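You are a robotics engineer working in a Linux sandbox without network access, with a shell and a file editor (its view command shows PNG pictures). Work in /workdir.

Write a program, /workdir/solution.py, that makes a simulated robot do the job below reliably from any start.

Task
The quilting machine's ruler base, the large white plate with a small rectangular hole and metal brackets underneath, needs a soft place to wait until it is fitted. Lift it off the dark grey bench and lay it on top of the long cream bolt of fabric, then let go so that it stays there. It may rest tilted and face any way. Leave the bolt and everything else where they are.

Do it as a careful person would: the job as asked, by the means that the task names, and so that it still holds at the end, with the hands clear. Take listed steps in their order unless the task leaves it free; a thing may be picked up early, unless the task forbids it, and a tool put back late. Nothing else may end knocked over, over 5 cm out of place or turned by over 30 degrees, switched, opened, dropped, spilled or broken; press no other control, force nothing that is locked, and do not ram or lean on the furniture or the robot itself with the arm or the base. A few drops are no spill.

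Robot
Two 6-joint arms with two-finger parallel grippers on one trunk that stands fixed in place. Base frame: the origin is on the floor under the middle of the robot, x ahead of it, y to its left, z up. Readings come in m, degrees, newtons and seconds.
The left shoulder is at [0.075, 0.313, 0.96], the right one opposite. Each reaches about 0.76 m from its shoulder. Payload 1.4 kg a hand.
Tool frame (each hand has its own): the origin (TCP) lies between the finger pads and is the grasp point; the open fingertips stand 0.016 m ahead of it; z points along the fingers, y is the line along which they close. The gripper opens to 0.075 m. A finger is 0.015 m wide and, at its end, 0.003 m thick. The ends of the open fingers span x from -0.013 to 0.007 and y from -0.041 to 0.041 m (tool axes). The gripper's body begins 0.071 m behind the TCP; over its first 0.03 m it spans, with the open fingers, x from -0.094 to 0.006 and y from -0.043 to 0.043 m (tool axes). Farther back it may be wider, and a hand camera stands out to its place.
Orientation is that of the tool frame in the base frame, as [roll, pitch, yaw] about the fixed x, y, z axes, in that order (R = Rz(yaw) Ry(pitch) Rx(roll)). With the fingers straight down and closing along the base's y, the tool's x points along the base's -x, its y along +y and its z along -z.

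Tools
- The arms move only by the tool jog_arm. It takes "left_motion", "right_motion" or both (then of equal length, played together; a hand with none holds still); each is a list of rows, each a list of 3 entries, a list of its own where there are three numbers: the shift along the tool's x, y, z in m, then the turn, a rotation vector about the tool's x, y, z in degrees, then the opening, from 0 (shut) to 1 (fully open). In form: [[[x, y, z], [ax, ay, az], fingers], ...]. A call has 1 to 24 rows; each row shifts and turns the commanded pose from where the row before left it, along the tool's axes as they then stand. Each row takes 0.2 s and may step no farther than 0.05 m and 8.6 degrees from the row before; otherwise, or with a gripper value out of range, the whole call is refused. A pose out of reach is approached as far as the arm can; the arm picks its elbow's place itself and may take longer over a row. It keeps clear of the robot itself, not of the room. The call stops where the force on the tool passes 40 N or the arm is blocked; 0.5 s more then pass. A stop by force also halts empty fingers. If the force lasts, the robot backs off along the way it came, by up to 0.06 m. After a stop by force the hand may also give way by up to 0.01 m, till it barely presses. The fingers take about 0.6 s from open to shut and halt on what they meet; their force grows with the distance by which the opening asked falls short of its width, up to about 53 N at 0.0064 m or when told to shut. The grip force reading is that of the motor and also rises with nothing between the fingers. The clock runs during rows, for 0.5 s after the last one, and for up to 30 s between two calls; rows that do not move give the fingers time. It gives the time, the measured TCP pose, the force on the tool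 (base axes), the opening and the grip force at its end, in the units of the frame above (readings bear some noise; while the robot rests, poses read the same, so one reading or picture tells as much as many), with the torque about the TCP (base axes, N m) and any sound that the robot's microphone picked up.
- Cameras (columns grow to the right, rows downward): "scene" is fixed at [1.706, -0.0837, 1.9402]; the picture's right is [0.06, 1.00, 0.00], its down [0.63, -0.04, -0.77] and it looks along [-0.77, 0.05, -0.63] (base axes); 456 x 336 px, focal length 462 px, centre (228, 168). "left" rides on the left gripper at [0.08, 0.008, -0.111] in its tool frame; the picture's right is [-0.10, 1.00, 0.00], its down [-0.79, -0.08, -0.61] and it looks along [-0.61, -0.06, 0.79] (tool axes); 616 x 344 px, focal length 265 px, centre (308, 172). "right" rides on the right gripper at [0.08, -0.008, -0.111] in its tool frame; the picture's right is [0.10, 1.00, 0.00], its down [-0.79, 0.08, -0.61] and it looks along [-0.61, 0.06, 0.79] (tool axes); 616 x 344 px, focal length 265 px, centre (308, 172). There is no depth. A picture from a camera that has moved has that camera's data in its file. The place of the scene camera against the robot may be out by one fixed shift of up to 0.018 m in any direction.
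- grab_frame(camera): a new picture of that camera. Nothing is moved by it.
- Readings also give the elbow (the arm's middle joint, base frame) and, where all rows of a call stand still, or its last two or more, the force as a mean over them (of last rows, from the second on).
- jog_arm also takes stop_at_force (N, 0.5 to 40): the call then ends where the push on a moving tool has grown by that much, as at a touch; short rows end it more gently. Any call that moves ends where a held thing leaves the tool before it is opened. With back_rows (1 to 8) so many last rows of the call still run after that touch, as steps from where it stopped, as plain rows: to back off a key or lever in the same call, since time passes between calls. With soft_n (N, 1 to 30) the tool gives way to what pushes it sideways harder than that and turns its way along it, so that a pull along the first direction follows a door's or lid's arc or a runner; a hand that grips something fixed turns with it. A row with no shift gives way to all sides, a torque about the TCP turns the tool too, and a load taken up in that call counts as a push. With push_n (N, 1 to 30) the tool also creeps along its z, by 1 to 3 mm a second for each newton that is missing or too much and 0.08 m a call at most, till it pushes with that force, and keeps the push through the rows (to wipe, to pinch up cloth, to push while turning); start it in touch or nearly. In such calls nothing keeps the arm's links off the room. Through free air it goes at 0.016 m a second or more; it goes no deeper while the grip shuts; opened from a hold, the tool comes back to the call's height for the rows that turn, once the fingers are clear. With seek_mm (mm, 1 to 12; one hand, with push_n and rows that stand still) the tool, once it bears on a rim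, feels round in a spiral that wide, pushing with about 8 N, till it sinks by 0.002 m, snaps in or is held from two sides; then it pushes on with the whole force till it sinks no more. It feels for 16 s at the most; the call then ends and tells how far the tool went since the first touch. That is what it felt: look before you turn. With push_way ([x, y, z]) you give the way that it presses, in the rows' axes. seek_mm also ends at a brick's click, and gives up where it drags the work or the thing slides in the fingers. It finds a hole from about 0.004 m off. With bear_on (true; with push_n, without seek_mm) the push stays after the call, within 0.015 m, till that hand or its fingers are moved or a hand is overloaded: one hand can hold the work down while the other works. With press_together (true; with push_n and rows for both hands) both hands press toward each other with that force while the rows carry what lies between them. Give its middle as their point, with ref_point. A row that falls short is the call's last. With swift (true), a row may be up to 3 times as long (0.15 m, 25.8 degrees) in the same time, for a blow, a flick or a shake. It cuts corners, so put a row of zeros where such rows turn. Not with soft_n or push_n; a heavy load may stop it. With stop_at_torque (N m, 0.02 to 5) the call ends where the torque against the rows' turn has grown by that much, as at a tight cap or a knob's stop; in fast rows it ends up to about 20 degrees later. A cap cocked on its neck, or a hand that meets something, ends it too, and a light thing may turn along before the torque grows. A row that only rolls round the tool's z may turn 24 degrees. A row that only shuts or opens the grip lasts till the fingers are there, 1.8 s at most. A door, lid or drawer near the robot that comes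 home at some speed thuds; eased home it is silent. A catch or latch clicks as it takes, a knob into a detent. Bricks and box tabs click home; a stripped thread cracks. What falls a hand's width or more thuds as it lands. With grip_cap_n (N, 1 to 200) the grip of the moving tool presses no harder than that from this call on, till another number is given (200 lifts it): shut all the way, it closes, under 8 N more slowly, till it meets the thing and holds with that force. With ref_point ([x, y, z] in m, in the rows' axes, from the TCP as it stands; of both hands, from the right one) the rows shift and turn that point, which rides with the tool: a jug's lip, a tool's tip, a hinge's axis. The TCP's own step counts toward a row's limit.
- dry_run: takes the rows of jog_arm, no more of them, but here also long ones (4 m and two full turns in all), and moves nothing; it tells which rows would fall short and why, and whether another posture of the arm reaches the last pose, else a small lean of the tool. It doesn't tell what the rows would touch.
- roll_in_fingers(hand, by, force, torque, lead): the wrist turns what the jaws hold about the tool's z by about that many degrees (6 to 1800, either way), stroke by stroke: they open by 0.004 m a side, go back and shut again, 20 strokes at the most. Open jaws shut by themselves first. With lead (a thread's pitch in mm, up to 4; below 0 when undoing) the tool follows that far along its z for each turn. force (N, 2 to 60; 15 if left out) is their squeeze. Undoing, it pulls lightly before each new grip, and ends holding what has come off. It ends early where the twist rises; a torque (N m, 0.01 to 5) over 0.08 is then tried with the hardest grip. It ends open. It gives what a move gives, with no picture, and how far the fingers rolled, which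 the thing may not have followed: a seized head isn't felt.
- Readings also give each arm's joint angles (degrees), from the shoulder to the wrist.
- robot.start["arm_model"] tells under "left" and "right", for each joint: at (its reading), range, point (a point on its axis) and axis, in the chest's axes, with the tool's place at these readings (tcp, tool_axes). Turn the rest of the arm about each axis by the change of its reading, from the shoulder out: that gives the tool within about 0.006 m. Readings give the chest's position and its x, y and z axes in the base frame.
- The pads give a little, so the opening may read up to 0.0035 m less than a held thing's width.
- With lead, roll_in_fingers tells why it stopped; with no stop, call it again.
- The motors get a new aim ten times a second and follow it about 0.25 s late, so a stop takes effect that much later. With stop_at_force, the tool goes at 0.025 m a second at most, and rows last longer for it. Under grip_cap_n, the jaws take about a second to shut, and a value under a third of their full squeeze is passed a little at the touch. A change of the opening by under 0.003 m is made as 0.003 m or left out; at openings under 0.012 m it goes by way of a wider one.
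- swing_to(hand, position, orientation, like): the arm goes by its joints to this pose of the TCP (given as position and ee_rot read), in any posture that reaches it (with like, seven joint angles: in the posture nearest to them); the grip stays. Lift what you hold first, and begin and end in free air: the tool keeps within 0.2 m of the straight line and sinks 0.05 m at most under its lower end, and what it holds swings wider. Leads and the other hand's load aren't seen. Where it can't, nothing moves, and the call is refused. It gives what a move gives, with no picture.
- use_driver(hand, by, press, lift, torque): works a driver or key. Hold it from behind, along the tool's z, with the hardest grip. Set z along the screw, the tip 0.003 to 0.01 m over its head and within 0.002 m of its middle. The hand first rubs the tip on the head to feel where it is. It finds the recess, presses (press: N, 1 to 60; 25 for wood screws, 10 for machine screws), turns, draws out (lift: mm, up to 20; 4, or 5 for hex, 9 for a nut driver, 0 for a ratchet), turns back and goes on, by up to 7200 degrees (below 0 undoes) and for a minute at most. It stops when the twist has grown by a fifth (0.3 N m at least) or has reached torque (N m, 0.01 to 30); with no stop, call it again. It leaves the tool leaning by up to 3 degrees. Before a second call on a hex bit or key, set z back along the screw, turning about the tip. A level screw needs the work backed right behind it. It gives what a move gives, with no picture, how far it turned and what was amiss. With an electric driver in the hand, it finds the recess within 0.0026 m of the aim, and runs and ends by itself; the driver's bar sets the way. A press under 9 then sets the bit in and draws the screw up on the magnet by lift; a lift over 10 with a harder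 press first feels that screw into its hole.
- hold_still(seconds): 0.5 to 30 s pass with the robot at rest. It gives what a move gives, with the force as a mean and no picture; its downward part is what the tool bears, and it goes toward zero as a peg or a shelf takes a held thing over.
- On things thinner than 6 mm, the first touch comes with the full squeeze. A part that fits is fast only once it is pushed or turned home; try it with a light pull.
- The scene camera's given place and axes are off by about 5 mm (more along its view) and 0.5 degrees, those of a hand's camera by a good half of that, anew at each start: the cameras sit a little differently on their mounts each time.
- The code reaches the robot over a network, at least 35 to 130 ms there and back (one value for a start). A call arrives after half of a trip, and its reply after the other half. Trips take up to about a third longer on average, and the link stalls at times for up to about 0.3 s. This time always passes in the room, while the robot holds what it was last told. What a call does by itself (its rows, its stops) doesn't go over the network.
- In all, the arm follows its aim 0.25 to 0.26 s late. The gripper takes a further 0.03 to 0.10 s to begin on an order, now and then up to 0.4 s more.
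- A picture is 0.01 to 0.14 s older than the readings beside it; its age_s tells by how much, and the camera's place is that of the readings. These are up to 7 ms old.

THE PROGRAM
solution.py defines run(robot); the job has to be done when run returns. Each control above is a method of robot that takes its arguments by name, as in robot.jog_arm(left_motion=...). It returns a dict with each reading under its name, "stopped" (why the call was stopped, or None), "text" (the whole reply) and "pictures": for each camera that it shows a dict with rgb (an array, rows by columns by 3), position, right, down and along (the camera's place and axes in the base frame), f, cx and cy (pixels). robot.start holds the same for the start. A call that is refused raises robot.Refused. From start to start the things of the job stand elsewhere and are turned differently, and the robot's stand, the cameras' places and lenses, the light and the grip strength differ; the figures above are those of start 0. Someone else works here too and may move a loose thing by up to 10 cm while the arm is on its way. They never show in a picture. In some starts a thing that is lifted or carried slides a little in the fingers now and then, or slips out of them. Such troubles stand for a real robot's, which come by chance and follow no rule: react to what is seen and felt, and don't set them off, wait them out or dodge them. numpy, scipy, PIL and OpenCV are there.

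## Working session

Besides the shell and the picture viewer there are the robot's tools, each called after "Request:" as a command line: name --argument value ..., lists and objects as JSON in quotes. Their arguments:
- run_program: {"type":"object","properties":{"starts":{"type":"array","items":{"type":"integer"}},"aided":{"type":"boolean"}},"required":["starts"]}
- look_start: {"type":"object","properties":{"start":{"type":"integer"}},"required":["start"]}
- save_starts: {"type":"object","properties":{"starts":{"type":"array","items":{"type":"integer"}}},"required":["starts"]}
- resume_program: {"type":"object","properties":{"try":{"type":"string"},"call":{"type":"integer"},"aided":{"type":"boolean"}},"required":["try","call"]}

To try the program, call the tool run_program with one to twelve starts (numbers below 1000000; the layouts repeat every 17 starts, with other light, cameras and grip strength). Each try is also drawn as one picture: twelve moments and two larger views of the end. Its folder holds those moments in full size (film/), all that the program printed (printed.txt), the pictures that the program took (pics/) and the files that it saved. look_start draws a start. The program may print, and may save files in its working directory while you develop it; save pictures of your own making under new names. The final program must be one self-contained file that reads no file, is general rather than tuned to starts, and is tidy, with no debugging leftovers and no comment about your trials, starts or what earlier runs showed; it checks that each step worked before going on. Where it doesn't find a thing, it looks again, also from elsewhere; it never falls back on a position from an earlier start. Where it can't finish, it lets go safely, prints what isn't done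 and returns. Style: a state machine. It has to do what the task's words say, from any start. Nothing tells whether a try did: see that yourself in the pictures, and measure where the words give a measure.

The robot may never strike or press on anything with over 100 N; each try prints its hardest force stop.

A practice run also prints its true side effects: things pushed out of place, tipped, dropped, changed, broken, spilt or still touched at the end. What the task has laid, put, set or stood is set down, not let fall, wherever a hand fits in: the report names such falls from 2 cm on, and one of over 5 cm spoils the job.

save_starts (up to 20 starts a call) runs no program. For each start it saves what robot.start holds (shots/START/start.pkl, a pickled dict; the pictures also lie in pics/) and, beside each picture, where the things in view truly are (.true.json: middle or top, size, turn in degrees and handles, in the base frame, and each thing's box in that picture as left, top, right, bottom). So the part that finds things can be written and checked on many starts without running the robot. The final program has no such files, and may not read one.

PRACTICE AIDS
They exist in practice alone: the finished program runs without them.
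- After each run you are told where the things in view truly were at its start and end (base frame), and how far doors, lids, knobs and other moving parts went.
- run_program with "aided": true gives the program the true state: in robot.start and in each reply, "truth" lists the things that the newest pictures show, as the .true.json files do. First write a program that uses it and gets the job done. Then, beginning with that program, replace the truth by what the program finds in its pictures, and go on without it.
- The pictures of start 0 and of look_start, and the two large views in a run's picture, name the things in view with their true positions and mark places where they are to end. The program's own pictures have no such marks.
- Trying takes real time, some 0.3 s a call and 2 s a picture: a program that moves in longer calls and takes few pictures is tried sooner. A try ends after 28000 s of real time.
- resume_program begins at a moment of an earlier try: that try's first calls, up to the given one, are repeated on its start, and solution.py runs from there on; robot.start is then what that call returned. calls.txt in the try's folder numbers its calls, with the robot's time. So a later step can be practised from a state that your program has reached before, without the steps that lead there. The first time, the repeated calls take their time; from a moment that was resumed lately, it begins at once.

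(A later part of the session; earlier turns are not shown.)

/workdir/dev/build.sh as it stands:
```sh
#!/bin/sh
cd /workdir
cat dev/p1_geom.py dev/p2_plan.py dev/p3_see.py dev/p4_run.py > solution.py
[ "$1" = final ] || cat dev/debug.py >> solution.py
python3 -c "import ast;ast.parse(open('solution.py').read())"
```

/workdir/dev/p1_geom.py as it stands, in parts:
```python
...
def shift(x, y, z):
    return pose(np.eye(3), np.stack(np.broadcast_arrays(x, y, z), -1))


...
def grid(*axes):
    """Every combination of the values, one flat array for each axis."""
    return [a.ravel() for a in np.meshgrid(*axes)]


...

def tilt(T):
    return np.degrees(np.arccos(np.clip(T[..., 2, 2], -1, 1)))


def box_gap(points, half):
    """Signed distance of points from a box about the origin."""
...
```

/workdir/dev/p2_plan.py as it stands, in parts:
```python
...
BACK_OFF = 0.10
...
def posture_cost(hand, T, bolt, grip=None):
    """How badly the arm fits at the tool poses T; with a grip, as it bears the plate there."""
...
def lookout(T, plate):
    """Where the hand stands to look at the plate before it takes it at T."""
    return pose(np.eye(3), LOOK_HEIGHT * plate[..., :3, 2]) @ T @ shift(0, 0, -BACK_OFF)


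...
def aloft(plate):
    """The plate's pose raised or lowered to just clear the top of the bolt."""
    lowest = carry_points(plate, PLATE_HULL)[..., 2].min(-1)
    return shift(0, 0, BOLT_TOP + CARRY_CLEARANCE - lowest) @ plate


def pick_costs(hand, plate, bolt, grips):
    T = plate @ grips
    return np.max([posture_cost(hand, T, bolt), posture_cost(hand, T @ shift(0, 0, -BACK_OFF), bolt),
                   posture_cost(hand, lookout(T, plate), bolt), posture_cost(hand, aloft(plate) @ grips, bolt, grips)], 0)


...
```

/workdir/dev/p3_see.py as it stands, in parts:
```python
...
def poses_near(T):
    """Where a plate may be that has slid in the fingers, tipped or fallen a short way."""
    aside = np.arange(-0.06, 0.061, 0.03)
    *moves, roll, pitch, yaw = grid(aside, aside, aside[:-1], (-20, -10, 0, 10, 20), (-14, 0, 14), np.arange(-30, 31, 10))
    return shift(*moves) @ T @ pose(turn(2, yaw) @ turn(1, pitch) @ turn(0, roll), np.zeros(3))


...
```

```bash
cd /workdir && sed -n 760,1320p solution.py
```

```text
    """Fits things and cameras to the pictures, each within its slack. The plate, if there, comes first.

    Gives a fit for each thing and the views with their corrected mounts. A fit's quality is the share
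    of the outline that lies on edges, less half of that which is in sight and doesn't. Its doubt is
    the part of what is in sight that doesn't.
    """
    n = len(things)
    starts = [t.pose for t in things] + [v.mount for v in views]
    stiff = np.concatenate([x.slack for x in [*things, *views]]) ** -2.0
    poses = list(starts)
    for length in lengths:
        matches = {}
        for j, view in enumerate(views):
            for i, thing in enumerate(things):
                matches[i, j] = match_edges(view.behind(poses[0]) if i else view, thing.shape, poses[i], length)
        for scale in (0.8, 0.5, 0.35):
            H, g = np.diag(stiff), stiff * np.concatenate([difference(T, T0) for T, T0 in zip(poses, starts)])
            for (i, j), match in matches.items():
                misses, points, slope = edge_misses(views[j], poses[i], match)
                J = np.zeros((len(misses), len(poses), 6))
                for k, sign in ((i, 1), (n + j, -1)):
                    J[:, k] = sign * np.c_[slope, np.cross(points - poses[k][:3, 3], slope)]
                J = J.reshape(len(misses), len(stiff))
                w = 1 / (1 + (misses / scale) ** 2) ** 2 / (2.5 * scale) ** 2
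                H, g = H + J.T @ (w[:, None] * J), g + J.T @ (w * misses)
            poses = [nudged(T, step) for T, step in zip(poses, -np.linalg.solve(H, g).reshape(-1, 6))]
            views = [view.remounted(mount) for view, mount in zip(views, poses[n:])]
    hits, lacks = np.zeros((2, n, len(views)))
    for (i, j), match in matches.items():
        count = (np.abs(edge_misses(views[j], poses[i], match)[0]) < 0.55).sum()
        hits[i, j], lacks[i, j] = np.array([count, max(match.in_sight - count, 0)]) / len(things[i].shape.rim)
    shares = hits - 0.5 * lacks
    quality = (shares.max(1) + shares.sum(1)) / 2
    doubt = (lacks.sum(1) + 0.05) / (hits.sum(1) + lacks.sum(1) + 0.05)
    return [Fit(*values) for values in zip(poses[:n], quality, doubt)], views


def better(*fits):
    return max(fits, key=lambda fit: fit.quality)


def best_guesses(scores, poses, count):
    """The poses with the highest scores, no two of them alike."""
    scores = scores.copy()
    for _ in range(count):
        k = scores.argmax()
        if scores[k] < 0.05:
            return
        yield poses[k]
        near = np.linalg.norm(poses[:, :3, 3] - poses[k, :3, 3], axis=1) < 0.035
        scores[near & ((poses[:, :3, :3] * poses[k, :3, :3]).sum((1, 2)) > 2.9)] = -1


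def search(views, shape, guesses, leeway, plate=None):
    """The best fit that any of the guesses leads to. With plate, the thing may lie under it."""
    above = [] if plate is None else [Thing(PLATE, plate, FIXED)]
    parts = np.array_split(guesses, len(guesses) // 4000 + 1)
    scores = sum(np.concatenate([face_scores(view, shape, part) for part in parts])
                 for view in (v if plate is None else v.behind(plate) for v in views))
    return better(NOTHING, *(adjust(views, above + [Thing(shape, T, leeway)])[0][-1]
                             for T in best_guesses(scores, guesses, 5)))


def align(view, things):
    """Finds how the hand truly stands from how the known things show in its camera's view."""
    turns = np.radians(np.stack(grid(*[np.arange(-8, 8.1, 2)] * 3), 1))
    mounts = nudged(view.mount, np.c_[np.zeros_like(turns), turns])
    shown = view.mount @ inverse(mounts)
    scores = sum(face_scores(view, thing.shape, shown @ thing.pose) for thing in things)
    results = [adjust([view.remounted(mounts[k])], things) for k in np.argsort(-scores)[:4]]
    fits, (view,) = max(results, key=lambda result: sum(fit.quality for fit in result[0]))
    return max(fit.quality for fit in fits), view


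def bench_grid(yaws):
    return grid(np.arange(0.36, 1.0, 0.025), np.arange(-0.5, 0.56, 0.025), yaws)


def poses_near(T):
    """Where a plate may be that has slid in the fingers, tipped or fallen a short way."""
    aside = np.arange(-0.06, 0.061, 0.03)
    *moves, roll, pitch, yaw = grid(aside, aside, aside[:-1], (-20, -10, 0, 10, 20), (-14, 0, 14), np.arange(-30, 31, 10))
    return shift(*moves) @ T @ pose(turn(2, yaw) @ turn(1, pitch) @ turn(0, roll), np.zeros(3))


def lying_plates(surface):
    return resting(*bench_grid(np.arange(-180, 180, 12)), surface)


def lying_bolts(last=None):
    """Poses of the bolt anywhere on the bench, or as far from the last one as it may have been pushed."""
    x, y, yaw = bench_grid(np.arange(-90, 90, 6))
    poses = pose(turn(2, yaw), np.c_[x, y, np.full_like(x, BENCH_Z)])
    if last is None:
        return poses
    return poses[(np.hypot(x - last[0, 3], y - last[1, 3]) < 0.15) & (np.abs(wrap(2 * (yaw - heading(last)))) < 80)]


# ------------------------------------------------------------------ motion

HELD_WIDTHS = (0.003, 0.012)
LOADED_STEP = 3.5


class Trouble(Exception):
    """A step didn't work. The text tells which."""


class Arm:
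    """One arm: its last command, its readings, and how far the hand truly stands from them."""

    def __init__(self, job, hand):
        self.job, self.hand = job, hand
        self.aim = self.tool
        self.opening = 1.0
        self.error = np.zeros(6)
        self.grip = self.borne = None
        self.trim = np.zeros(6)
        self.watching = self.sighted = False

    def reads(self, name):
        return self.job.reading[f"{self.hand}_{name}"]

    @property
    def tool(self):
        return pose(Rotation.from_euler("xyz", self.reads("ee_rot"), degrees=True).as_matrix(), self.reads("position"))

    @property
    def joints(self):
        return np.delete(self.reads("joint angles"), 2)

    @property
    def holding(self):
        return self.opening == 0 and HELD_WIDTHS[0] < self.reads("width") < HELD_WIDTHS[1]

    def command(self, control, **arguments):
        """Makes one call, and tells whether it ran to its end."""
        self.watching = self.sighted = False
        try:
            reply = self.job.reading = getattr(self.job.robot, control)(**arguments)
        except self.job.robot.Refused as refusal:
            raise Trouble(f"a move was refused ({refusal})")
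        if reply["stopped"] or "out of reach" in reply["text"]:
            self.aim = self.tool
            return False
        return True

    def glide(self, poses, step=0.04, angle=7.0):
        """Takes the empty hand through the poses in straight lines."""
        rows, last = [], self.aim
        for T in poses:
            distance, turned = apart(T, last)
            count = int(max(distance / step, turned / angle)) + 1
            for between in nudged(last, np.linspace(0, 1, count + 1)[1:, None] * difference(T, last)):
                row = difference(inverse(last) @ between, np.eye(4))
                rows.append([row[:3].tolist(), np.degrees(row[3:]).tolist(), self.opening])
                last = between
        self.aim = last
        for k in range(0, len(rows), 24):
            if not self.command("jog_arm", **{f"{self.hand}_motion": rows[k:k + 24]}):
                raise Trouble(f"the {self.hand} arm was stopped on its way")

    def reach(self, T, step=0.04):
        """Brings the hand truly to T, making up for how it stands and for how it trails."""
        target = nudged(T, -self.error)
        self.glide([target], step)
        self.glide([nudged(target, np.clip(difference(target, self.tool), -0.03, 0.03) * 0.7)], step)

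    def set_fingers(self, width):
        self.opening = width / FULL_WIDTH
        self.command("jog_arm", **{f"{self.hand}_motion": [[[0, 0, 0], [0, 0, 0], self.opening]] * 5})

    def swing(self, q):
        """Moves by the joints. Unlike a jog, this bears with an arm that hangs far under its command."""
        q = np.clip(q, JOINT_LOW + 0.5, JOINT_HIGH - 0.5)
        self.aim = forward(self.hand, q)[0]
        return self.command("swing_to", hand=self.hand, position=self.aim[:3, 3].tolist(),
                            orientation=Rotation.from_matrix(self.aim[:3, :3]).as_euler("xyz", degrees=True).tolist(),
                            like=np.insert(q, 2, 0).tolist())

    def bear(self, q, share=1.0):
        """Goes in small steps to the command at which the joints stand at q under that share of the plate.

        Tells whether it got there with the grip firm all the way.
        """
        start = joints_for(self.hand, self.aim)
        end = q + share * (self.trim - sag(self.hand, q, self.grip))
        for command in np.linspace(start, end, int(np.abs(end - start).max() / (1.4 * LOADED_STEP)) + 2)[1:]:
            width, force = self.reads("width"), self.reads("finger_force")
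            went = self.swing(command)
            if not (went and abs(self.reads("width") - width) < 0.0015 and self.reads("finger_force") > 0.7 * force):
                self.job.reading = self.job.robot.hold_still(seconds=0.5)
                if not self.holding:
                    raise Trouble("the plate slipped from the grip")
                return False
        return True

    def carry(self, plates, free=True):
        """Takes the held plate through the poses, and tells whether nothing got in the way.

        While the plate hangs free, the command is trimmed by how the joints miss their marks.
        """
        path = joints_for(self.hand, plates @ self.grip)
        if not np.isfinite(path).all():
            raise Trouble("the plate's way is out of reach")
        last = path[0]
        for k, q in enumerate(path):
            if k == len(path) - 1 or np.abs(path[k + 1] - last).max() > LOADED_STEP:
                last, self.borne = q, plates[k]
                if not self.bear(q):
                    return False
                if free:
                    self.trim = np.clip(self.trim + 0.3 * (q - self.joints), -5, 5)
                    if apart(self.tool @ inverse(self.grip), plates[k])[0] > 0.03:
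                        return False
        return True

    def lower(self, goal):
        """Lowers the plate to the goal and hands its weight over. Tells whether the grip stayed firm."""
        q = joints_for(self.hand, goal @ self.grip)
        return (self.carry(carry_path(self.hand, self.tool @ inverse(self.grip), goal, 30), free=False)
                and all(self.bear(q, share) for share in (0.8, 0.6, 0.4, 0.2, 0.0))
                and all(self.bear(self.joints, 0.0) for _ in range(2)))


# ----------------------------------------------------------------- the job

FOUND = 0.35
GLIMPSED = 0.12
DOUBTFUL = 0.18
MAX_PLANS = 25
MAX_PICKS = 9
MAX_LEGS = 20
MAX_TROUBLES = 10


class Job:
    """A state machine: each state is a method that returns the next one, or None at the end.

    survey -> prepare -> approach -> take -> lift -> carry -> set_down -> let_go -> survey
    -> withdraw -> survey -> finish. Trouble in any state leads to recover.
    """

    def __init__(self, robot):
        self.robot, self.reading = robot, robot.start
        self.arms = {hand: Arm(self, hand) for hand in HANDS}
        self.lenses = {hand: self.hand_view(hand, robot.start["pictures"][hand]) for hand in HANDS}
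        self.scene_eye = np.array(robot.start["pictures"]["scene"]["position"])
        self.scene_mount = None
        self.plate = self.bolt = self.plan = None
        self.leeway = ON_BENCH
        self.at_plate = False
        self.tried = []
        self.picks = self.legs = self.troubles = 0
        self.rng = np.random.default_rng(0)

    @property
    def arm(self):
        return self.arms[self.plan.hand]

    def other(self, arm):
        return self.arms[HANDS[1 - HANDS.index(arm.hand)]]

    def run(self):
        state = self.survey
        while state is not None:
            try:
                state = state()
            except Trouble as trouble:
                print(f"{state.__name__}: {trouble}")
                self.troubles += 1
                state = self.recover if self.troubles < MAX_TROUBLES + 3 else self.give_up

    # Looking.

    def hand_view(self, hand, picture):
        arm = self.arms[hand]
        view = View(picture, arm.tool)
        for part in hand_parts(arm.reads("width")):
            view.block_hull(carry_points(arm.tool, part), 6)
        view.slack = FIXED if arm.sighted else MOVED_HAND
        return view.remounted(nudged(arm.tool, arm.error))

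    def view(self, camera):
        picture = self.robot.grab_frame(camera=camera)["pictures"][camera]
        if camera in HANDS:
            view = self.hand_view(camera, picture)
        elif self.scene_mount is None:
            view = View(picture)
            view.slack = NEW_SCENE_CAMERA
        else:
            view = View(picture).remounted(self.scene_mount)
        for hand, arm in self.arms.items():
            if hand != camera:
                view.block_balls(*whole_arm(hand, arm.joints))
        return view

    def is_found(self, shape, fit):
        """Once the bolt is known, a glimpse of it will do: most of it may lie under the plate."""
        return fit.quality >= (GLIMPSED if shape is BOLT and self.bolt is not None else FOUND)

    def find(self, views, expected):
        """Those of plate and bolt that show: where they are expected if that fits well, else where they fit best."""
        plate = bolt = NOTHING
        if expected is not None:
            (plate, bolt), _ = adjust(views, [Thing(PLATE, expected, self.leeway), Thing(BOLT, self.bolt, ON_BENCH)])
        if plate.doubt > DOUBTFUL and self.leeway is FREE:
            plate = better(plate, search(views, PLATE, poses_near(expected), FREE))
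        if plate.doubt > DOUBTFUL and all(arm.grip is None for arm in self.arms.values()):
            plate = better(plate, search(views, PLATE, lying_plates(BENCH_Z), self.leeway))
        if plate.quality < FOUND and self.leeway is FREE:
            plate = better(plate, search(views, PLATE, lying_plates(BOLT_TOP), FREE))
        if bolt.doubt > DOUBTFUL:
            above = plate.pose if plate.quality >= FOUND else expected
            bolt = better(bolt, search(views, BOLT, lying_bolts(self.bolt), ON_BENCH, above))
        return [Thing(shape, fit.pose, leeway) for shape, fit, leeway
                in ((PLATE, plate, self.leeway), (BOLT, bolt, ON_BENCH)) if self.is_found(shape, fit)]

    def glance(self, expected):
        """Updates plate and bolt from the scene camera and the watching hands. Tells whether both were seen."""
        views = {"scene": self.view("scene")}
        views.update({hand: self.view(hand) for hand, arm in self.arms.items() if arm.sighted})
        things = self.find(list(views.values()), expected)
        for hand, arm in self.arms.items():
            if arm.watching and not arm.sighted:
                view = self.view(hand)
                if len(things) < 2:
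                    things = max(things, self.find([*views.values(), view], expected), key=len)
                quality, view = align(view, things) if things else (0, view)
                if quality >= FOUND:
                    views[hand] = view
                    if len(things) < 2:
                        things = self.find(list(views.values()), expected)
        if len(things) < 2:
            return False
        fits, fitted = adjust(list(views.values()), things, (0.012, 0.007))
        if not all(map(self.is_found, (PLATE, BOLT), fits)):
            return False
        plate, bolt = (fit.pose for fit in fits)
        self.plate = same_way_round(plate, expected) if self.leeway is FREE else levelled(plate)
        self.bolt = pose(turn(2, heading(bolt)), np.r_[bolt[:2, 3], BENCH_Z])
        for camera, view in zip(views, fitted):
            if camera == "scene" and self.scene_mount is None:
                self.scene_mount = view.mount
            elif camera in HANDS and not self.arms[camera].sighted:
                self.arms[camera].error = difference(view.mount, self.arms[camera].tool)
                self.arms[camera].sighted = True
        return True

    def look(self, spare):
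        """Finds plate and bolt; where that fails, the spare arms look from other places."""
        holders = [arm for arm in self.arms.values() if arm.grip is not None]
        expected = holders[0].tool @ inverse(holders[0].grip) if holders else self.plate
        work = coming_postures(self.plan, self.plate) if len(spare) == 1 else ()
        tried = []
        while not self.glance(expected):
            if len(tried) >= 3 * len(spare):
                raise Trouble("the plate or the bolt isn't to be seen")
            for arm in spare:
                tried.append(arm.tool[:3, 3])
                self.watch(arm, [] if expected is None else [expected], tried, work)

    def has_moved(self, distance=0.009, angle=3.0):
        """Looks, and tells whether the plate or the bolt is no longer where the plan took it to be."""
        plate, bolt = self.plate, self.bolt
        self.look([self.other(self.arm)])
        (slid, turned), gone = apart(self.plate, plate), np.linalg.norm((self.bolt - bolt)[:3, 3])
        return slid > distance or turned > angle or gone > 0.02

    # Moving an empty arm.

    def travel(self, arm, goal):
        other = self.other(arm)
        balls = whole_arm(other.hand, other.joints)
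        corners = route(arm.joints, goal, lambda q: travel_gaps(arm.hand, q, self.plate, self.bolt, balls), self.rng)
        if corners is None:
            raise Trouble(f"the {arm.hand} arm has no free way")
        path = [np.linspace(a, b, int(np.abs(b - a).max() / 4) + 2)[1:] for a, b in zip(corners, corners[1:])]
        arm.glide(forward(arm.hand, np.vstack(path))[0])

    def watch(self, arm, plates, shunned=(), work=()):
        """Raises a hand to where it sees the bolt and these poses of the plate, out of everyone's way.

        Work holds the other arm's coming joint vectors, shunned the places from which it saw too little.
        """
        faces = [(PLATE, P) for P in plates] + ([] if self.bolt is None else [(BOLT, self.bolt)])
        if not faces:
            faces = [(PLATE, shift(0.6, y, BOLT_TOP)) for y in (-0.2, 0.2)]
        q, T = high_postures(arm.hand, self.rng)
        view, other = self.lenses[arm.hand].remounted(T), self.other(arm)
        middles = np.array([P[:3, 3] for _, P in faces])
        off_centre = np.linalg.norm(view.project(middles)[0] - view.centre * [1, 0.55], axis=-1).mean(1) / view.f
        near = np.argsort(off_centre)[:1500]
        q, T, view = q[near], T[near], view.remounted(T[near])
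        centres, radii = whole_arm(arm.hand, q)
        cost = np.abs(q - arm.joints).sum(1) / 2000 + shortfall(room_gap(arm.hand, q, None, FULL_WIDTH), 0.06, 0.03)
        for shape, P in faces:
            points = carry_points(P, shape.outside[::3])
            sight = view.pose[:, :3, 3] - P[:3, 3]
            facing = np.clip(sight @ P[:3, 2] / np.linalg.norm(sight, axis=1), 0, 0.6) / 0.6
            hidden = segment_gap(centres[:, ::2, None], points, self.scene_eye) < radii[::2, None] + 0.02
            cost += (1 - facing * view.pixels(*view.project(points))[1].mean(1)) ** 2 + hidden.any(1).mean(1)
        gaps = np.min([balls_gap(centres, radii, *whole_arm(other.hand, busy)) for busy in [other.joints, *work]], 0)
        cost += 3 * shortfall(gaps, 0.2, 0.0)
        for P in plates:
            cost += 2 * shortfall((plate_gap(centres, P) - radii).min(1), 0.15, 0.06)
        for place in shunned:
            cost += shortfall(np.linalg.norm(T[:, :3, 3] - place, axis=1), 0.28, 0.0)
        if not np.isfinite(cost.min()):
            raise Trouble(f"the {arm.hand} arm has no place to wait")
        self.travel(arm, q[cost.argmin()])
        arm.watching = True

    # The states.

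    def survey(self):
        """Finds the things and sees what is left to do."""
        self.look(list(self.arms.values()))
        weary = self.troubles >= MAX_TROUBLES
        if self.picks and lies_on_bolt(self.plate, self.bolt):
            return self.finish if self.arm.watching or weary else self.withdraw
        return self.give_up if weary or self.picks >= MAX_PICKS else self.prepare

    def prepare(self):
        """Chooses hand, grip and goal, and sets the other hand to watch."""
        if len(self.tried) >= MAX_PLANS:
            return self.give_up
        plan = make_plan(self.plate, self.bolt, self.tried)
        if plan is None:
            raise Trouble("no hand can take the plate where it lies")
        self.plan = plan
        self.tried.append(plan)
        self.watch(self.other(self.arm), [self.plate, aloft(plan.goal)], work=coming_postures(plan, self.plate))
        return self.approach

    def approach(self):
        """Brings the hand above its way in, and finds from there how it truly stands to the plate."""
        arm = self.arm
        arm.opening = OPEN_WIDTH / FULL_WIDTH
        self.travel(arm, joints_for(arm.hand, lookout(self.plate @ self.plan.grip, self.plate)))
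        if self.has_moved(0.025, 6.0):
            return self.prepare
        for rise in (0.0, 0.04, -0.03):
            if rise:
                arm.glide([shift(0, 0, rise) @ arm.aim])
            quality, view = align(self.view(arm.hand), [Thing(PLATE, self.plate, FIXED)])
            if quality >= FOUND / 2:
                arm.error = difference(view.mount, arm.tool)
                return self.take
        raise Trouble("the hand's camera doesn't show the plate")

    def take(self):
        """Slides the fingers over the rim and shuts them; less deep, if they stop short of the plate's faces."""
        arm, T = self.arm, self.plate @ self.plan.grip
        arm.reach(T @ shift(0, 0, -BACK_OFF))
        if self.has_moved():
            return self.prepare
        self.at_plate = True
        self.picks += 1
        arm.reach(T, 0.012)
        if self.has_moved(0.018, 4.0):
            raise Trouble("the plate moved as the fingers went in")
        for _ in range(4):
            arm.set_fingers(0.0)
            if arm.holding:
                return self.lift
            if arm.reads("width") < HELD_WIDTHS[0]:
                break
            arm.set_fingers(OPEN_WIDTH)
            arm.glide([arm.aim @ shift(0, 0, -0.009)])
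        raise Trouble("the fingers didn't shut on the plate")

    def lift(self):
        """Takes over the plate's weight and raises it above the height of the bolt."""
        arm = self.arm
        arm.grip, arm.borne, arm.trim = inverse(self.plate) @ arm.tool, self.plate, np.zeros(6)
        self.leeway, self.legs = FREE, 0
        if arm.bear(joints_for(arm.hand, arm.tool)):
            arm.carry(carry_path(arm.hand, self.plate, aloft(self.plate), 30))
        return self.carry

    def carry(self):
        """Sees how the plate sits in the fingers, and takes it a leg nearer to its goal."""
        arm = self.arm
        self.look([self.other(arm)])
        arm.grip = inverse(self.plate) @ arm.tool
        plan = revise_plan(self.plan, arm.grip, self.plate, self.bolt)
        self.legs += 1
        if plan is None or self.legs > MAX_LEGS:
            raise Trouble("the plate can't be brought to its goal in this grip")
        self.plan, above, level = plan, aloft(plan.goal), aloft(levelled(self.plate))
        distance, angle = np.linalg.norm((self.plate - above)[:2, 3]), apart(self.plate, above)[1]
        if distance < 0.016 and angle < 4 and self.plate[2, 3] > plan.goal[2, 3] + 0.008:
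            return self.set_down
        if self.plate[2, 3] < level[2, 3] - 0.02 or apart(self.plate, level)[1] > 6:
            arm.carry(carry_path(arm.hand, self.plate, level, 30))
        else:
            arm.carry(carry_path(arm.hand, level, above, 100)[:100 // max(round(distance / 0.14), 1)])
        return self.carry

    def set_down(self):
        """Lowers the plate, hands its weight over, and sees that it stands as it should."""
        if not self.arm.lower(self.plan.goal):
            return self.carry
        self.look([self.other(self.arm)])
        distance, angle = apart(self.plate, straight_down(self.plate, self.bolt))
        steady = distance < 0.015 and angle < 8 and footing(self.plate, self.bolt) > 0.012
        if self.plan.on_bolt and not steady and self.picks < MAX_PICKS:
            self.picks += 1
            return self.lift
        return self.let_go

    def let_go(self):
        """Opens the fingers and draws them off the plate along its faces."""
        arm, normal = self.arm, self.plate[:3, 2]
        arm.grip, self.at_plate = None, False
        arm.set_fingers(OPEN_WIDTH)
        out = np.cross(normal, np.cross(normal, arm.tool[:3, 2]))
        poses = pose(np.eye(3), np.linspace(0, BACK_OFF, 11)[:, None] * out / np.linalg.norm(out)) @ arm.aim
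        arm.glide(poses[np.logical_and.accumulate(joint_room(joints_for(arm.hand, poses)) > 1)], 0.012)
        return self.survey

    def withdraw(self):
        """Takes the hand well away from the plate."""
        self.watch(self.arm, [self.plate])
        return self.survey

    def recover(self):
        """After trouble: puts down what is held, where it is, or else gives both arms new places."""
        if self.at_plate:
            arm = self.arm
            if arm.grip is not None:
                self.plate = straight_down(arm.borne, self.bolt)
                if arm.reads("width") > HELD_WIDTHS[0] and not arm.lower(self.plate):
                    raise Trouble("the plate hasn't come to rest")
            return self.let_go
        for arm in self.arms.values():
            with contextlib.suppress(Trouble):
                self.watch(arm, [] if self.plate is None else [self.plate], [arm.tool[:3, 3]])
        return self.survey

    def finish(self):
        print("Done: the ruler base lies on the bolt.")

    def give_up(self):
        """Lets a plate that is still in the hand sink till it bears on something, and lets go of it."""
        if self.at_plate:
            with contextlib.suppress(Trouble):
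                for _ in range(4 if self.arm.grip is not None else 0):
                    self.arm.bear(self.arm.joints, 0.0)
            with contextlib.suppress(Trouble):
                self.let_go()
        print("Not done: the ruler base wasn't seen to lie on the bolt.")


def run(robot):
    Job(robot).run()
```

```bash
cd /workdir && python3 - <<'E'
import ast,re
src=open('solution.py').read()
t=ast.parse(src)
names=[]
for n in t.body:
    if isinstance(n,(ast.FunctionDef,ast.ClassDef)):
        names.append(n.name)
        if isinstance(n,ast.ClassDef):
            names+= [m.name for m in n.body if isinstance(m,ast.FunctionDef) and not m.name.startswith('__')]
    elif isinstance(n,ast.Assign):
        for tg in n.targets:
            names+=[x.id for x in ast.walk(tg) if isinstance(x,ast.Name)]
    elif isinstance(n,(ast.Import,ast.ImportFrom)):
        names+=[a.asname or a.name for a in n.names]
for n in names:
    if len(re.findall(r'\b'+re.escape(n)+r'\b',src))<2: print('unused',n)
print(max(len(l) for l in src.splitlines()), sum(len(l)>120 for l in src.splitlines()))
for i,l in enumerate(src.splitlines(),1):
    if len(l)>120: print(i,len(l))
E
grep -n -i -E "open\(|truth|debug|trial|pickle|imwrite" solution.py; cp solution.py dev/final_candidate1.py; md5sum solution.py
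```

```text
unused tilt
122 2
384 122
841 122
c3d3ef336300d107bc13816b6fb81203  solution.py
```

```bash
cd /workdir && grep -n "tilt(" dev/*.py | head; python3 - <<'E'
import re
def sub(path,a,b):
    s=open(path).read(); assert s.count(a)==1,(path,a,s.count(a)); open(path,'w').write(s.replace(a,b))
sub('dev/p1_geom.py','''def tilt(T):
    return np.degrees(np.arccos(np.clip(T[..., 2, 2], -1, 1)))


''','')
sub('dev/p2_plan.py','''    return np.max([posture_cost(hand, T, bolt), posture_cost(hand, T @ shift(0, 0, -BACK_OFF), bolt),
                   posture_cost(hand, lookout(T, plate), bolt), posture_cost(hand, aloft(plate) @ grips, bolt, grips)], 0)''',
'''    return np.max([posture_cost(hand, T, bolt), posture_cost(hand, T @ shift(0, 0, -BACK_OFF), bolt),
                   posture_cost(hand, lookout(T, plate), bolt),
                   posture_cost(hand, aloft(plate) @ grips, bolt, grips)], 0)''')
sub('dev/p3_see.py','''    aside = np.arange(-0.06, 0.061, 0.03)
    *moves, roll, pitch, yaw = grid(aside, aside, aside[:-1], (-20, -10, 0, 10, 20), (-14, 0, 14), np.arange(-30, 31, 10))''',
'''    aside, turns = np.arange(-0.06, 0.061, 0.03), np.arange(-30, 31, 10)
    *moves, roll, pitch, yaw = grid(aside, aside, aside[:-1], turns[1:-1], (-14, 0, 14), turns)''')
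E
cat >> dev/debug.py <<'E'


def tilt(T):
    return np.degrees(np.arccos(np.clip(T[..., 2, 2], -1, 1)))
E
sh dev/build.sh final; awk 'length>120' solution.py; python3 -c "import solution; print(len(solution.GRIPS), solution.poses_near(solution.np.eye(4)).shape)"; md5sum solution.py; cp solution.py dev/final_candidate1.py
```

```text
dev/debug.py:11:    return 'None' if T is None else f"{T[:3,3]} yaw {heading(T):.1f} tilt {tilt(T):.1f}"
dev/final_candidate1.py:109:def tilt(T):
dev/p1_geom.py:109:def tilt(T):
397 (10500, 4, 4)
1b49f5a2a935aeb282d5b0fc60249ce1  solution.py
```

Request:
run_program --starts '[5000,5001,5003,5004,5005,5006,5007,5008,5009,5010,5011,5012]'

```text
start 5000: the program ran to its end; ended at 93 s after 103 calls; force stops 0; side effects: none; picture: runs/031_start5000/film.png
truly, at the start (base frame, m): ruler base middle [0.528, 0.263, 0.974], turned 3.0 degrees; fabric bolt middle [0.622, -0.188, 0.967], turned -18.0 degrees; clamp bracket middle [0.478, 0.29, 1.001], slid to 0.0 (shut -0.002, open 0.0); left bench drawer middle [0.525, 0.474, 0.847], slid to 0.0 (shut 0.0, open 0.34); hex key middle [0.65, 0.45, 0.947], turned -80.0 degrees; terry wiping pad middle [0.65, 0.59, 0.956]
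truly, at the end (base frame, m): ruler base middle [0.575, -0.17, 1.016], turned 30.0 degrees; fabric bolt middle [0.622, -0.188, 0.966], turned -18.0 degrees
truly, parts that move: clamp bracket slides from -2 (shut) to 0 (open) mm: 0 at the start, 0 to 0 on the way, 0 at the end; left bench drawer slides from 0 (shut) to 340 (open) mm: 0 at the start, 0 to 0 on the way, 0 at the end; knurled clamp knob turns from 0 (shut) to 1584 (open) degrees: 0 at the start, 0 to 0 on the way, 0 at the end
Done: the ruler base lies on the bolt.

start 5001: the program ran to its end; ended at 88 s after 96 calls; force stops 0; side effects: none; picture: runs/031_start5001/film.png
truly, at the start (base frame, m): ruler base middle [0.528, 0.263, 0.974], turned 3.0 degrees; fabric bolt middle [0.709, -0.194, 0.967], turned 144.0 degrees; clamp bracket middle [0.478, 0.29, 1.001], slid to 0.0 (shut -0.002, open 0.0); left bench drawer middle [0.525, 0.474, 0.847], slid to 0.0 (shut 0.0, open 0.34); terry wiping pad middle [0.65, 0.59, 0.956]
truly, at the end (base frame, m): ruler base middle [0.649, -0.145, 1.016], turned 27.0 degrees; fabric bolt middle [0.709, -0.194, 0.966], turned 144.0 degrees
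truly, parts that move: clamp bracket slides from -2 (shut) to 0 (open) mm: 0 at the start, 0 to 0 on the way, 0 at the end; left bench drawer slides from 0 (shut) to 340 (open) mm: 0 at the start, 0 to 0 on the way, 0 at the end; knurled clamp knob turns from 0 (shut) to 1584 (open) degrees: 0 at the start, 0 to 0.5 on the way, 0.5 at the end; right bench drawer slides from 0 (shut) to 340 (open) mm: 0 at the start, 0 to 0 on the way, 0 at the end
Done: the ruler base lies on the bolt.

start 5003: the program ran to its end; ended at 94 s after 96 calls; force stops 0; side effects: none; picture: runs/031_start5003/film.png
truly, at the start (base frame, m): ruler base middle [0.578, 0.263, 0.974], turned 3.0 degrees; fabric bolt middle [0.767, -0.182, 0.967], turned 154.0 degrees; knurled clamp knob middle [0.525, 0.305, 0.958], turned to 0.0 degrees (shut 0.0, open 1584.0); left bench drawer middle [0.575, 0.474, 0.847], slid to 0.0 (shut 0.0, open 0.34)
truly, at the end (base frame, m): ruler base middle [0.703, -0.138, 1.016], turned 28.0 degrees; fabric bolt middle [0.767, -0.182, 0.966], turned 154.0 degrees
truly, parts that move: knurled clamp knob turns from 0 (shut) to 1584 (open) degrees: 0 at the start, 0 to 1.2 on the way, 1.1 at the end; left bench drawer slides from 0 (shut) to 340 (open) mm: 0 at the start, 0 to 0 on the way, 0 at the end; right bench drawer slides from 0 (shut) to 340 (open) mm: 0 at the start, 0 to 0 on the way, 0 at the end
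Done: the ruler base lies on the bolt.

start 5004: the program ran to its end; ended at 68 s after 76 calls; force stops 0; side effects: none; picture: runs/031_start5004/film.png
truly, at the start (base frame, m): ruler base middle [0.578, 0.263, 0.974], turned 3.0 degrees; fabric bolt middle [0.688, -0.178, 0.967], turned -99.0 degrees; knurled clamp knob middle [0.525, 0.305, 0.958], turned to 0.0 degrees (shut 0.0, open 1584.0); left bench drawer middle [0.575, 0.474, 0.847], slid to 0.0 (shut 0.0, open 0.34)
truly, at the end (base frame, m): ruler base middle [0.692, -0.169, 1.017], turned -10.0 degrees; fabric bolt middle [0.688, -0.178, 0.966], turned -99.0 degrees
truly, parts that move: knurled clamp knob turns from 0 (shut) to 1584 (open) degrees: 0 at the start, 0 to 0 on the way, 0 at the end; left bench drawer slides from 0 (shut) to 340 (open) mm: 0 at the start, 0 to 0 on the way, 0 at the end; right bench drawer slides from 0 (shut) to 340 (open) mm: 0 at the start, 0 to 0 on the way, 0 at the end
Done: the ruler base lies on the bolt.

start 5005: the program ran to its end; ended at 184 s after 207 calls; force stops 0; side effects: none; picture: runs/031_start5005/film.png
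truly, at the start (base frame, m): ruler base middle [0.578, 0.213, 0.974], turned 3.0 degrees; fabric bolt middle [0.798, -0.216, 0.967], turned 22.0 degrees; clamp bracket middle [0.528, 0.24, 1.001], slid to 0.0 (shut -0.002, open 0.0); knurled clamp knob middle [0.525, 0.255, 0.958], turned to 0.0 degrees (shut 0.0, open 1584.0); left bench drawer middle [0.575, 0.424, 0.847], slid to 0.0 (shut 0.0, open 0.34)
truly, at the end (base frame, m): ruler base middle [0.788, -0.22, 1.016], turned 75.0 degrees; fabric bolt middle [0.798, -0.216, 0.966], turned 22.0 degrees; clamp bracket middle [0.746, -0.26, 1.043], slid to 0.0 (shut -0.002, open 0.0); knurled clamp knob middle [0.731, -0.258, 1.0], turned to 0.1 degrees (shut 0.0, open 1584.0); hex key middle [0.7, 0.4, 0.947], turned -80.0 degrees
truly, parts that move: clamp bracket slides from -2 (shut) to 0 (open) mm: 0 at the start, 0 to 0 on the way, 0 at the end; knurled clamp knob turns from 0 (shut) to 1584 (open) degrees: 0 at the start, 0 to 0.1 on the way, 0.1 at the end; left bench drawer slides from 0 (shut) to 340 (open) mm: 0 at the start, 0 to 0 on the way, 0 at the end; right bench drawer slides from 0 (shut) to 340 (open) mm: 0 at the start, 0 to 0 on the way, 0 at the end
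Done: the ruler base lies on the bolt.

start 5006: the program ran to its end; ended at 85 s after 87 calls; force stops 0; side effects: none; picture: runs/031_start5006/film.png
truly, at the start (base frame, m): ruler base middle [0.528, 0.263, 0.974], turned 3.0 degrees; fabric bolt middle [0.694, -0.083, 0.967], turned 11.0 degrees; clamp bracket middle [0.478, 0.29, 1.001], slid to 0.0 (shut -0.002, open 0.0); left bench drawer middle [0.525, 0.474, 0.847], slid to 0.0 (shut 0.0, open 0.34); hex key middle [0.65, 0.45, 0.947], turned -80.0 degrees; terry wiping pad middle [0.65, 0.59, 0.956]
truly, at the end (base frame, m): ruler base middle [0.67, -0.083, 1.017], turned -54.0 degrees; fabric bolt middle [0.694, -0.083, 0.966], turned 11.0 degrees
truly, parts that move: clamp bracket slides from -2 (shut) to 0 (open) mm: 0 at the start, 0 to 0 on the way, 0 at the end; left bench drawer slides from 0 (shut) to 340 (open) mm: 0 at the start, 0 to 0 on the way, 0 at the end; knurled clamp knob turns from 0 (shut) to 1584 (open) degrees: 0 at the start, 0 to 0 on the way, 0 at the end; right bench drawer slides from 0 (shut) to 340 (open) mm: 0 at the start, 0 to 0 on the way, 0 at the end
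Done: the ruler base lies on the bolt.

start 5007: the program ran to its end; ended at 90 s after 96 calls; force stops 0; side effects: none; picture: runs/031_start5007/film.png
truly, at the start (base frame, m): ruler base middle [0.528, 0.263, 0.974], turned 3.0 degrees; fabric bolt middle [0.693, -0.229, 0.967], turned 26.0 degrees; clamp bracket middle [0.478, 0.29, 1.001], slid to 0.0 (shut -0.002, open 0.0); left bench drawer middle [0.525, 0.474, 0.847], slid to 0.0 (shut 0.0, open 0.34); hex key middle [0.65, 0.45, 0.947], turned -80.0 degrees; terry wiping pad middle [0.65, 0.59, 0.956]
truly, at the end (base frame, m): ruler base middle [0.67, -0.237, 1.017], turned -41.0 degrees; fabric bolt middle [0.693, -0.229, 0.966], turned 26.0 degrees; clamp bracket middle [0.652, -0.183, 1.043], slid to 0.0 (shut -0.002, open 0.0)
truly, parts that move: clamp bracket slides from -2 (shut) to 0 (open) mm: 0 at the start, 0 to 0 on the way, 0 at the end; left bench drawer slides from 0 (shut) to 340 (open) mm: 0 at the start, 0 to 0 on the way, 0 at the end; knurled clamp knob turns from 0 (shut) to 1584 (open) degrees: 0 at the start, 0 to 0 on the way, 0 at the end
Done: the ruler base lies on the bolt.

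start 5008: the program ran to its end; ended at 94 s after 96 calls; force stops 0; side effects: none; picture: runs/031_start5008/film.png
truly, at the start (base frame, m): ruler base middle [0.578, 0.269, 0.974], turned 0.0 degrees; fabric bolt middle [0.757, -0.098, 0.967], turned -29.0 degrees; clamp bracket middle [0.53, 0.298, 1.001], slid to 0.0 (shut -0.002, open 0.0); knurled clamp knob middle [0.527, 0.313, 0.958], turned to 0.0 degrees (shut 0.0, open 1584.0); left bench drawer middle [0.575, 0.474, 0.847], slid to 0.0 (shut 0.0, open 0.34)
truly, at the end (base frame, m): ruler base middle [0.71, -0.068, 1.016], turned 34.0 degrees; fabric bolt middle [0.757, -0.098, 0.966], turned -29.0 degrees
truly, parts that move: clamp bracket slides from -2 (shut) to 0 (open) mm: 0 at the start, 0 to 0 on the way, -0 at the end; knurled clamp knob turns from 0 (shut) to 1584 (open) degrees: 0 at the start, 0 to 0 on the way, 0 at the end; left bench drawer slides from 0 (shut) to 340 (open) mm: 0 at the start, 0 to 0 on the way, 0 at the end
Done: the ruler base lies on the bolt.

start 5009: the program ran to its end; ended at 89 s after 101 calls; force stops 0; side effects: none; picture: runs/031_start5009/film.png
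truly, at the start (base frame, m): ruler base middle [0.578, 0.313, 0.974], turned 3.0 degrees; fabric bolt middle [0.708, -0.162, 0.967], turned 148.0 degrees; clamp bracket middle [0.528, 0.34, 1.001], slid to 0.0 (shut -0.002, open 0.0); knurled clamp knob middle [0.525, 0.355, 0.958], turned to 0.0 degrees (shut 0.0, open 1584.0); left bench drawer middle [0.575, 0.524, 0.847], slid to 0.0 (shut 0.0, open 0.34)
truly, at the end (base frame, m): ruler base middle [0.645, -0.123, 1.016], turned 31.0 degrees; fabric bolt middle [0.708, -0.162, 0.966], turned 148.0 degrees
truly, parts that move: clamp bracket slides from -2 (shut) to 0 (open) mm: 0 at the start, 0 to 0 on the way, 0 at the end; knurled clamp knob turns from 0 (shut) to 1584 (open) degrees: 0 at the start, 0 to 0.9 on the way, 0.9 at the end; left bench drawer slides from 0 (shut) to 340 (open) mm: 0 at the start, 0 to 0 on the way, 0 at the end
Done: the ruler base lies on the bolt.

start 5010: the program ran to its end; ended at 100 s after 100 calls; force stops 0; side effects: none; picture: runs/031_start5010/film.png
truly, at the start (base frame, m): ruler base middle [0.528, 0.218, 0.974], turned 0.0 degrees; fabric bolt middle [0.65, -0.173, 0.967], turned -37.0 degrees; knurled clamp knob middle [0.477, 0.263, 0.958], turned to 0.0 degrees (shut 0.0, open 1584.0); left bench drawer middle [0.525, 0.424, 0.847], slid to 0.0 (shut 0.0, open 0.34); terry wiping pad middle [0.65, 0.54, 0.956]
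truly, at the end (base frame, m): ruler base middle [0.625, -0.148, 1.016], turned 30.0 degrees; fabric bolt middle [0.65, -0.173, 0.966], turned -37.0 degrees
truly, parts that move: knurled clamp knob turns from 0 (shut) to 1584 (open) degrees: 0 at the start, 0 to 0.3 on the way, 0.3 at the end; left bench drawer slides from 0 (shut) to 340 (open) mm: 0 at the start, 0 to 0 on the way, 0 at the end; right bench drawer slides from 0 (shut) to 340 (open) mm: 0 at the start, 0 to 0 on the way, 0 at the end
Done: the ruler base lies on the bolt.

start 5011: the program ran to its end; ended at 81 s after 87 calls; force stops 0; side effects: none; picture: runs/031_start5011/film.png
truly, at the start (base frame, m): ruler base middle [0.577, 0.267, 0.974], turned 3.0 degrees; fabric bolt middle [0.717, -0.168, 0.967], turned -73.0 degrees; clamp bracket middle [0.527, 0.293, 1.001], slid to 0.0 (shut -0.002, open 0.0); knurled clamp knob middle [0.524, 0.308, 0.958], turned to 0.0 degrees (shut 0.0, open 1584.0); left bench drawer middle [0.575, 0.474, 0.847], slid to 0.0 (shut 0.0, open 0.34); hex key middle [0.7, 0.45, 0.947], turned -80.0 degrees
truly, at the end (base frame, m): ruler base middle [0.712, -0.154, 1.017], turned 16.0 degrees; fabric bolt middle [0.717, -0.168, 0.966], turned -73.0 degrees
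truly, parts that move: clamp bracket slides from -2 (shut) to 0 (open) mm: 0 at the start, 0 to 0 on the way, -0 at the end; knurled clamp knob turns from 0 (shut) to 1584 (open) degrees: 0 at the start, 0 to 0 on the way, 0 at the end; left bench drawer slides from 0 (shut) to 340 (open) mm: 0 at the start, 0 to 0 on the way, 0 at the end
Done: the ruler base lies on the bolt.

start 5012: the program ran to its end; ended at 82 s after 88 calls; force stops 0; side effects: none; picture: runs/031_start5012/film.png
truly, at the start (base frame, m): ruler base middle [0.578, 0.213, 0.974], turned 3.0 degrees; fabric bolt middle [0.723, -0.237, 0.967], turned 132.0 degrees; clamp bracket middle [0.528, 0.24, 1.001], slid to 0.0 (shut -0.002, open 0.0); knurled clamp knob middle [0.525, 0.255, 0.958], turned to 0.0 degrees (shut 0.0, open 1584.0); left bench drawer middle [0.575, 0.424, 0.847], slid to 0.0 (shut 0.0, open 0.34)
truly, at the end (base frame, m): ruler base middle [0.682, -0.175, 1.017], turned 21.0 degrees; fabric bolt middle [0.723, -0.237, 0.966], turned 132.0 degrees
truly, parts that move: clamp bracket slides from -2 (shut) to 0 (open) mm: 0 at the start, 0 to 0 on the way, 0 at the end; knurled clamp knob turns from 0 (shut) to 1584 (open) degrees: 0 at the start, 0 to 1.8 on the way, 1.8 at the end; left bench drawer slides from 0 (shut) to 340 (open) mm: 0 at the start, 0 to 0 on the way, 0 at the end; right bench drawer slides from 0 (shut) to 340 (open) mm: 0 at the start, 0 to 0 on the way, 0 at the end
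Done: the ruler base lies on the bolt.
```

View /workdir/runs/031_start5005/film.png

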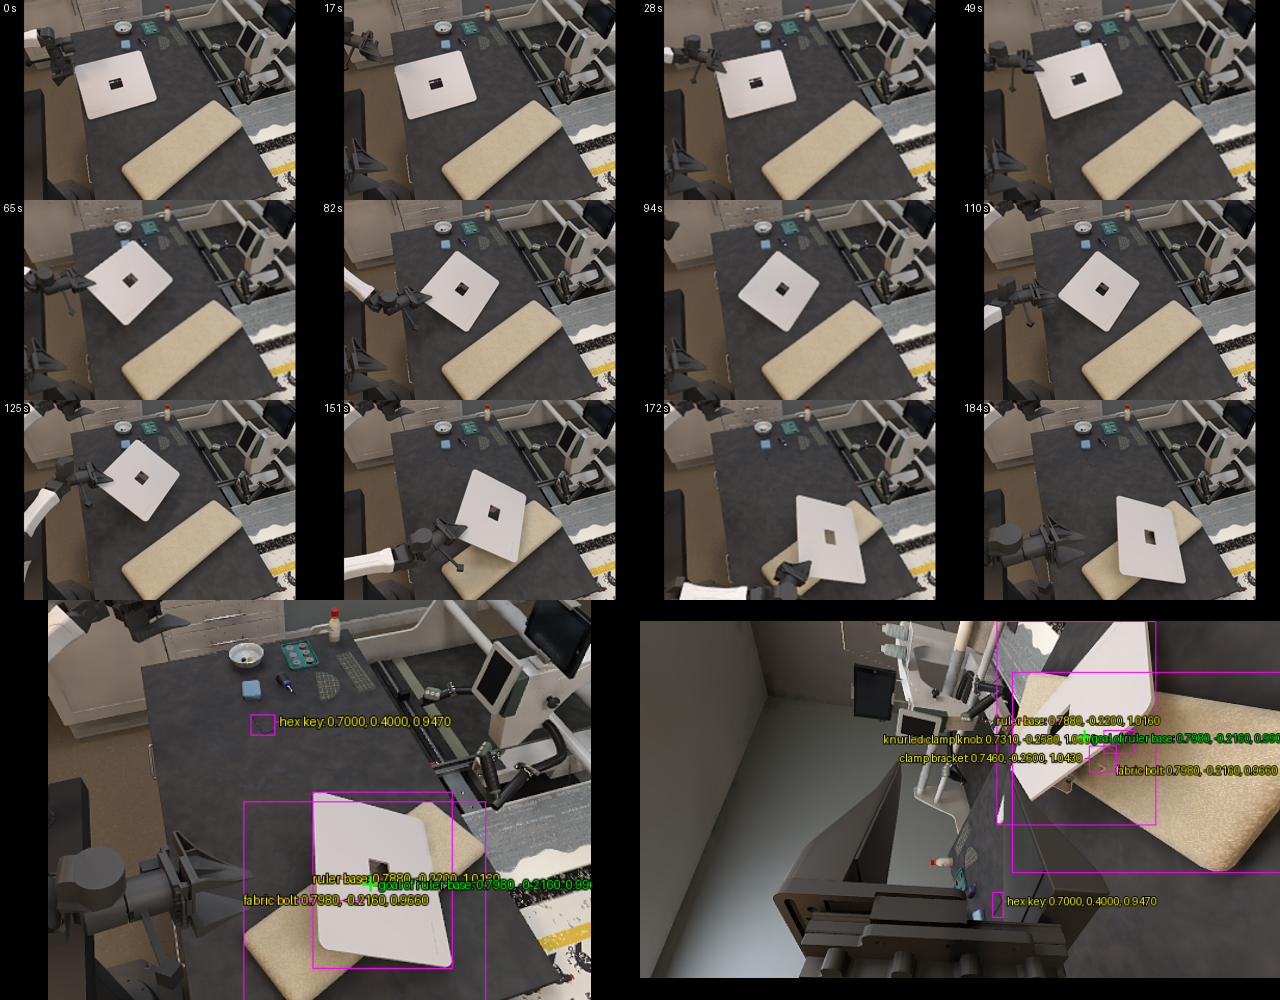

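View /workdir/runs/031_start5001/film.png

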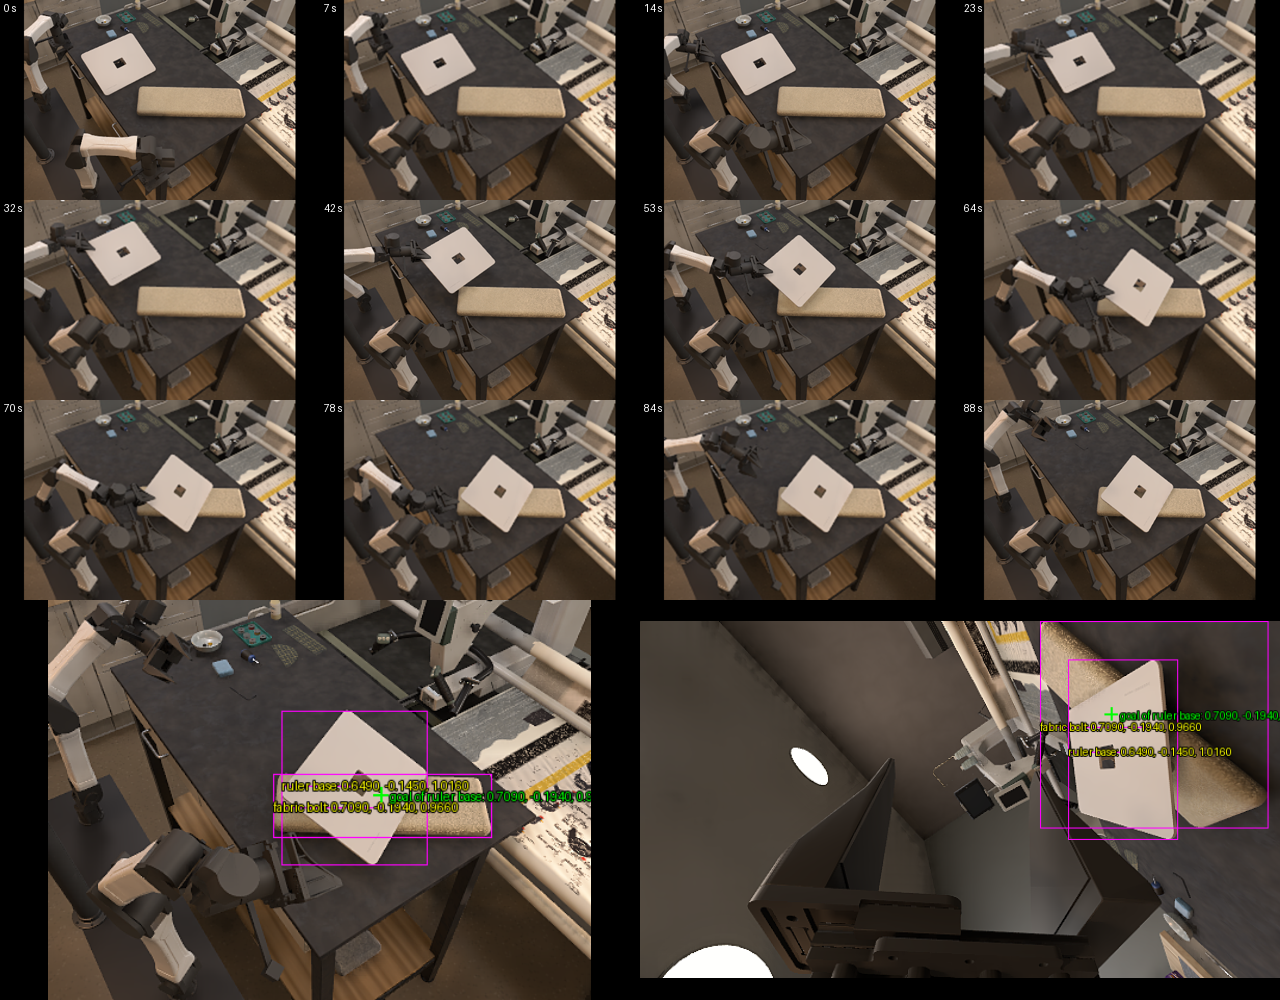

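```bash
cd /workdir && ls runs/031_start5005 runs/031_start5005/film; cat runs/031_start50*/printed.txt | sort | uniq -c; head -30 runs/031_start5005/calls.txt | cut -c1-220
```

```text
runs/031_start5005:
calls.txt
film
film.png
pics
printed.txt
solution.py

runs/031_start5005/film:
00_0s.png
01_17s.png
02_28s.png
03_49s.png
04_65s.png
05_82s.png
06_94s.png
07_110s.png
08_125s.png
09_151s.png
10_172s.png
11_184s.png
     12 Done: the ruler base lies on the bolt.
1 0.1 s grab_frame
2 10.6 s jog_arm
3 16.2 s jog_arm
4 17.0 s jog_arm
5 17.0 s grab_frame
6 17.1 s grab_frame
7 17.4 s grab_frame
8 18.6 s jog_arm
9 19.4 s jog_arm
10 19.4 s grab_frame
11 19.5 s grab_frame
12 21.9 s jog_arm
13 22.7 s jog_arm
14 22.7 s grab_frame
15 22.8 s grab_frame
16 24.8 s jog_arm
17 25.6 s swing_to
18 26.5 s swing_to
19 27.3 s swing_to
20 28.1 s swing_to
21 28.9 s swing_to
22 29.6 s swing_to
23 30.4 s swing_to
24 31.2 s swing_to
25 32.0 s swing_to
26 33.0 s hold_still
27 33.1 s grab_frame
28 33.1 s grab_frame
29 34.0 s swing_to
30 34.8 s swing_to
```

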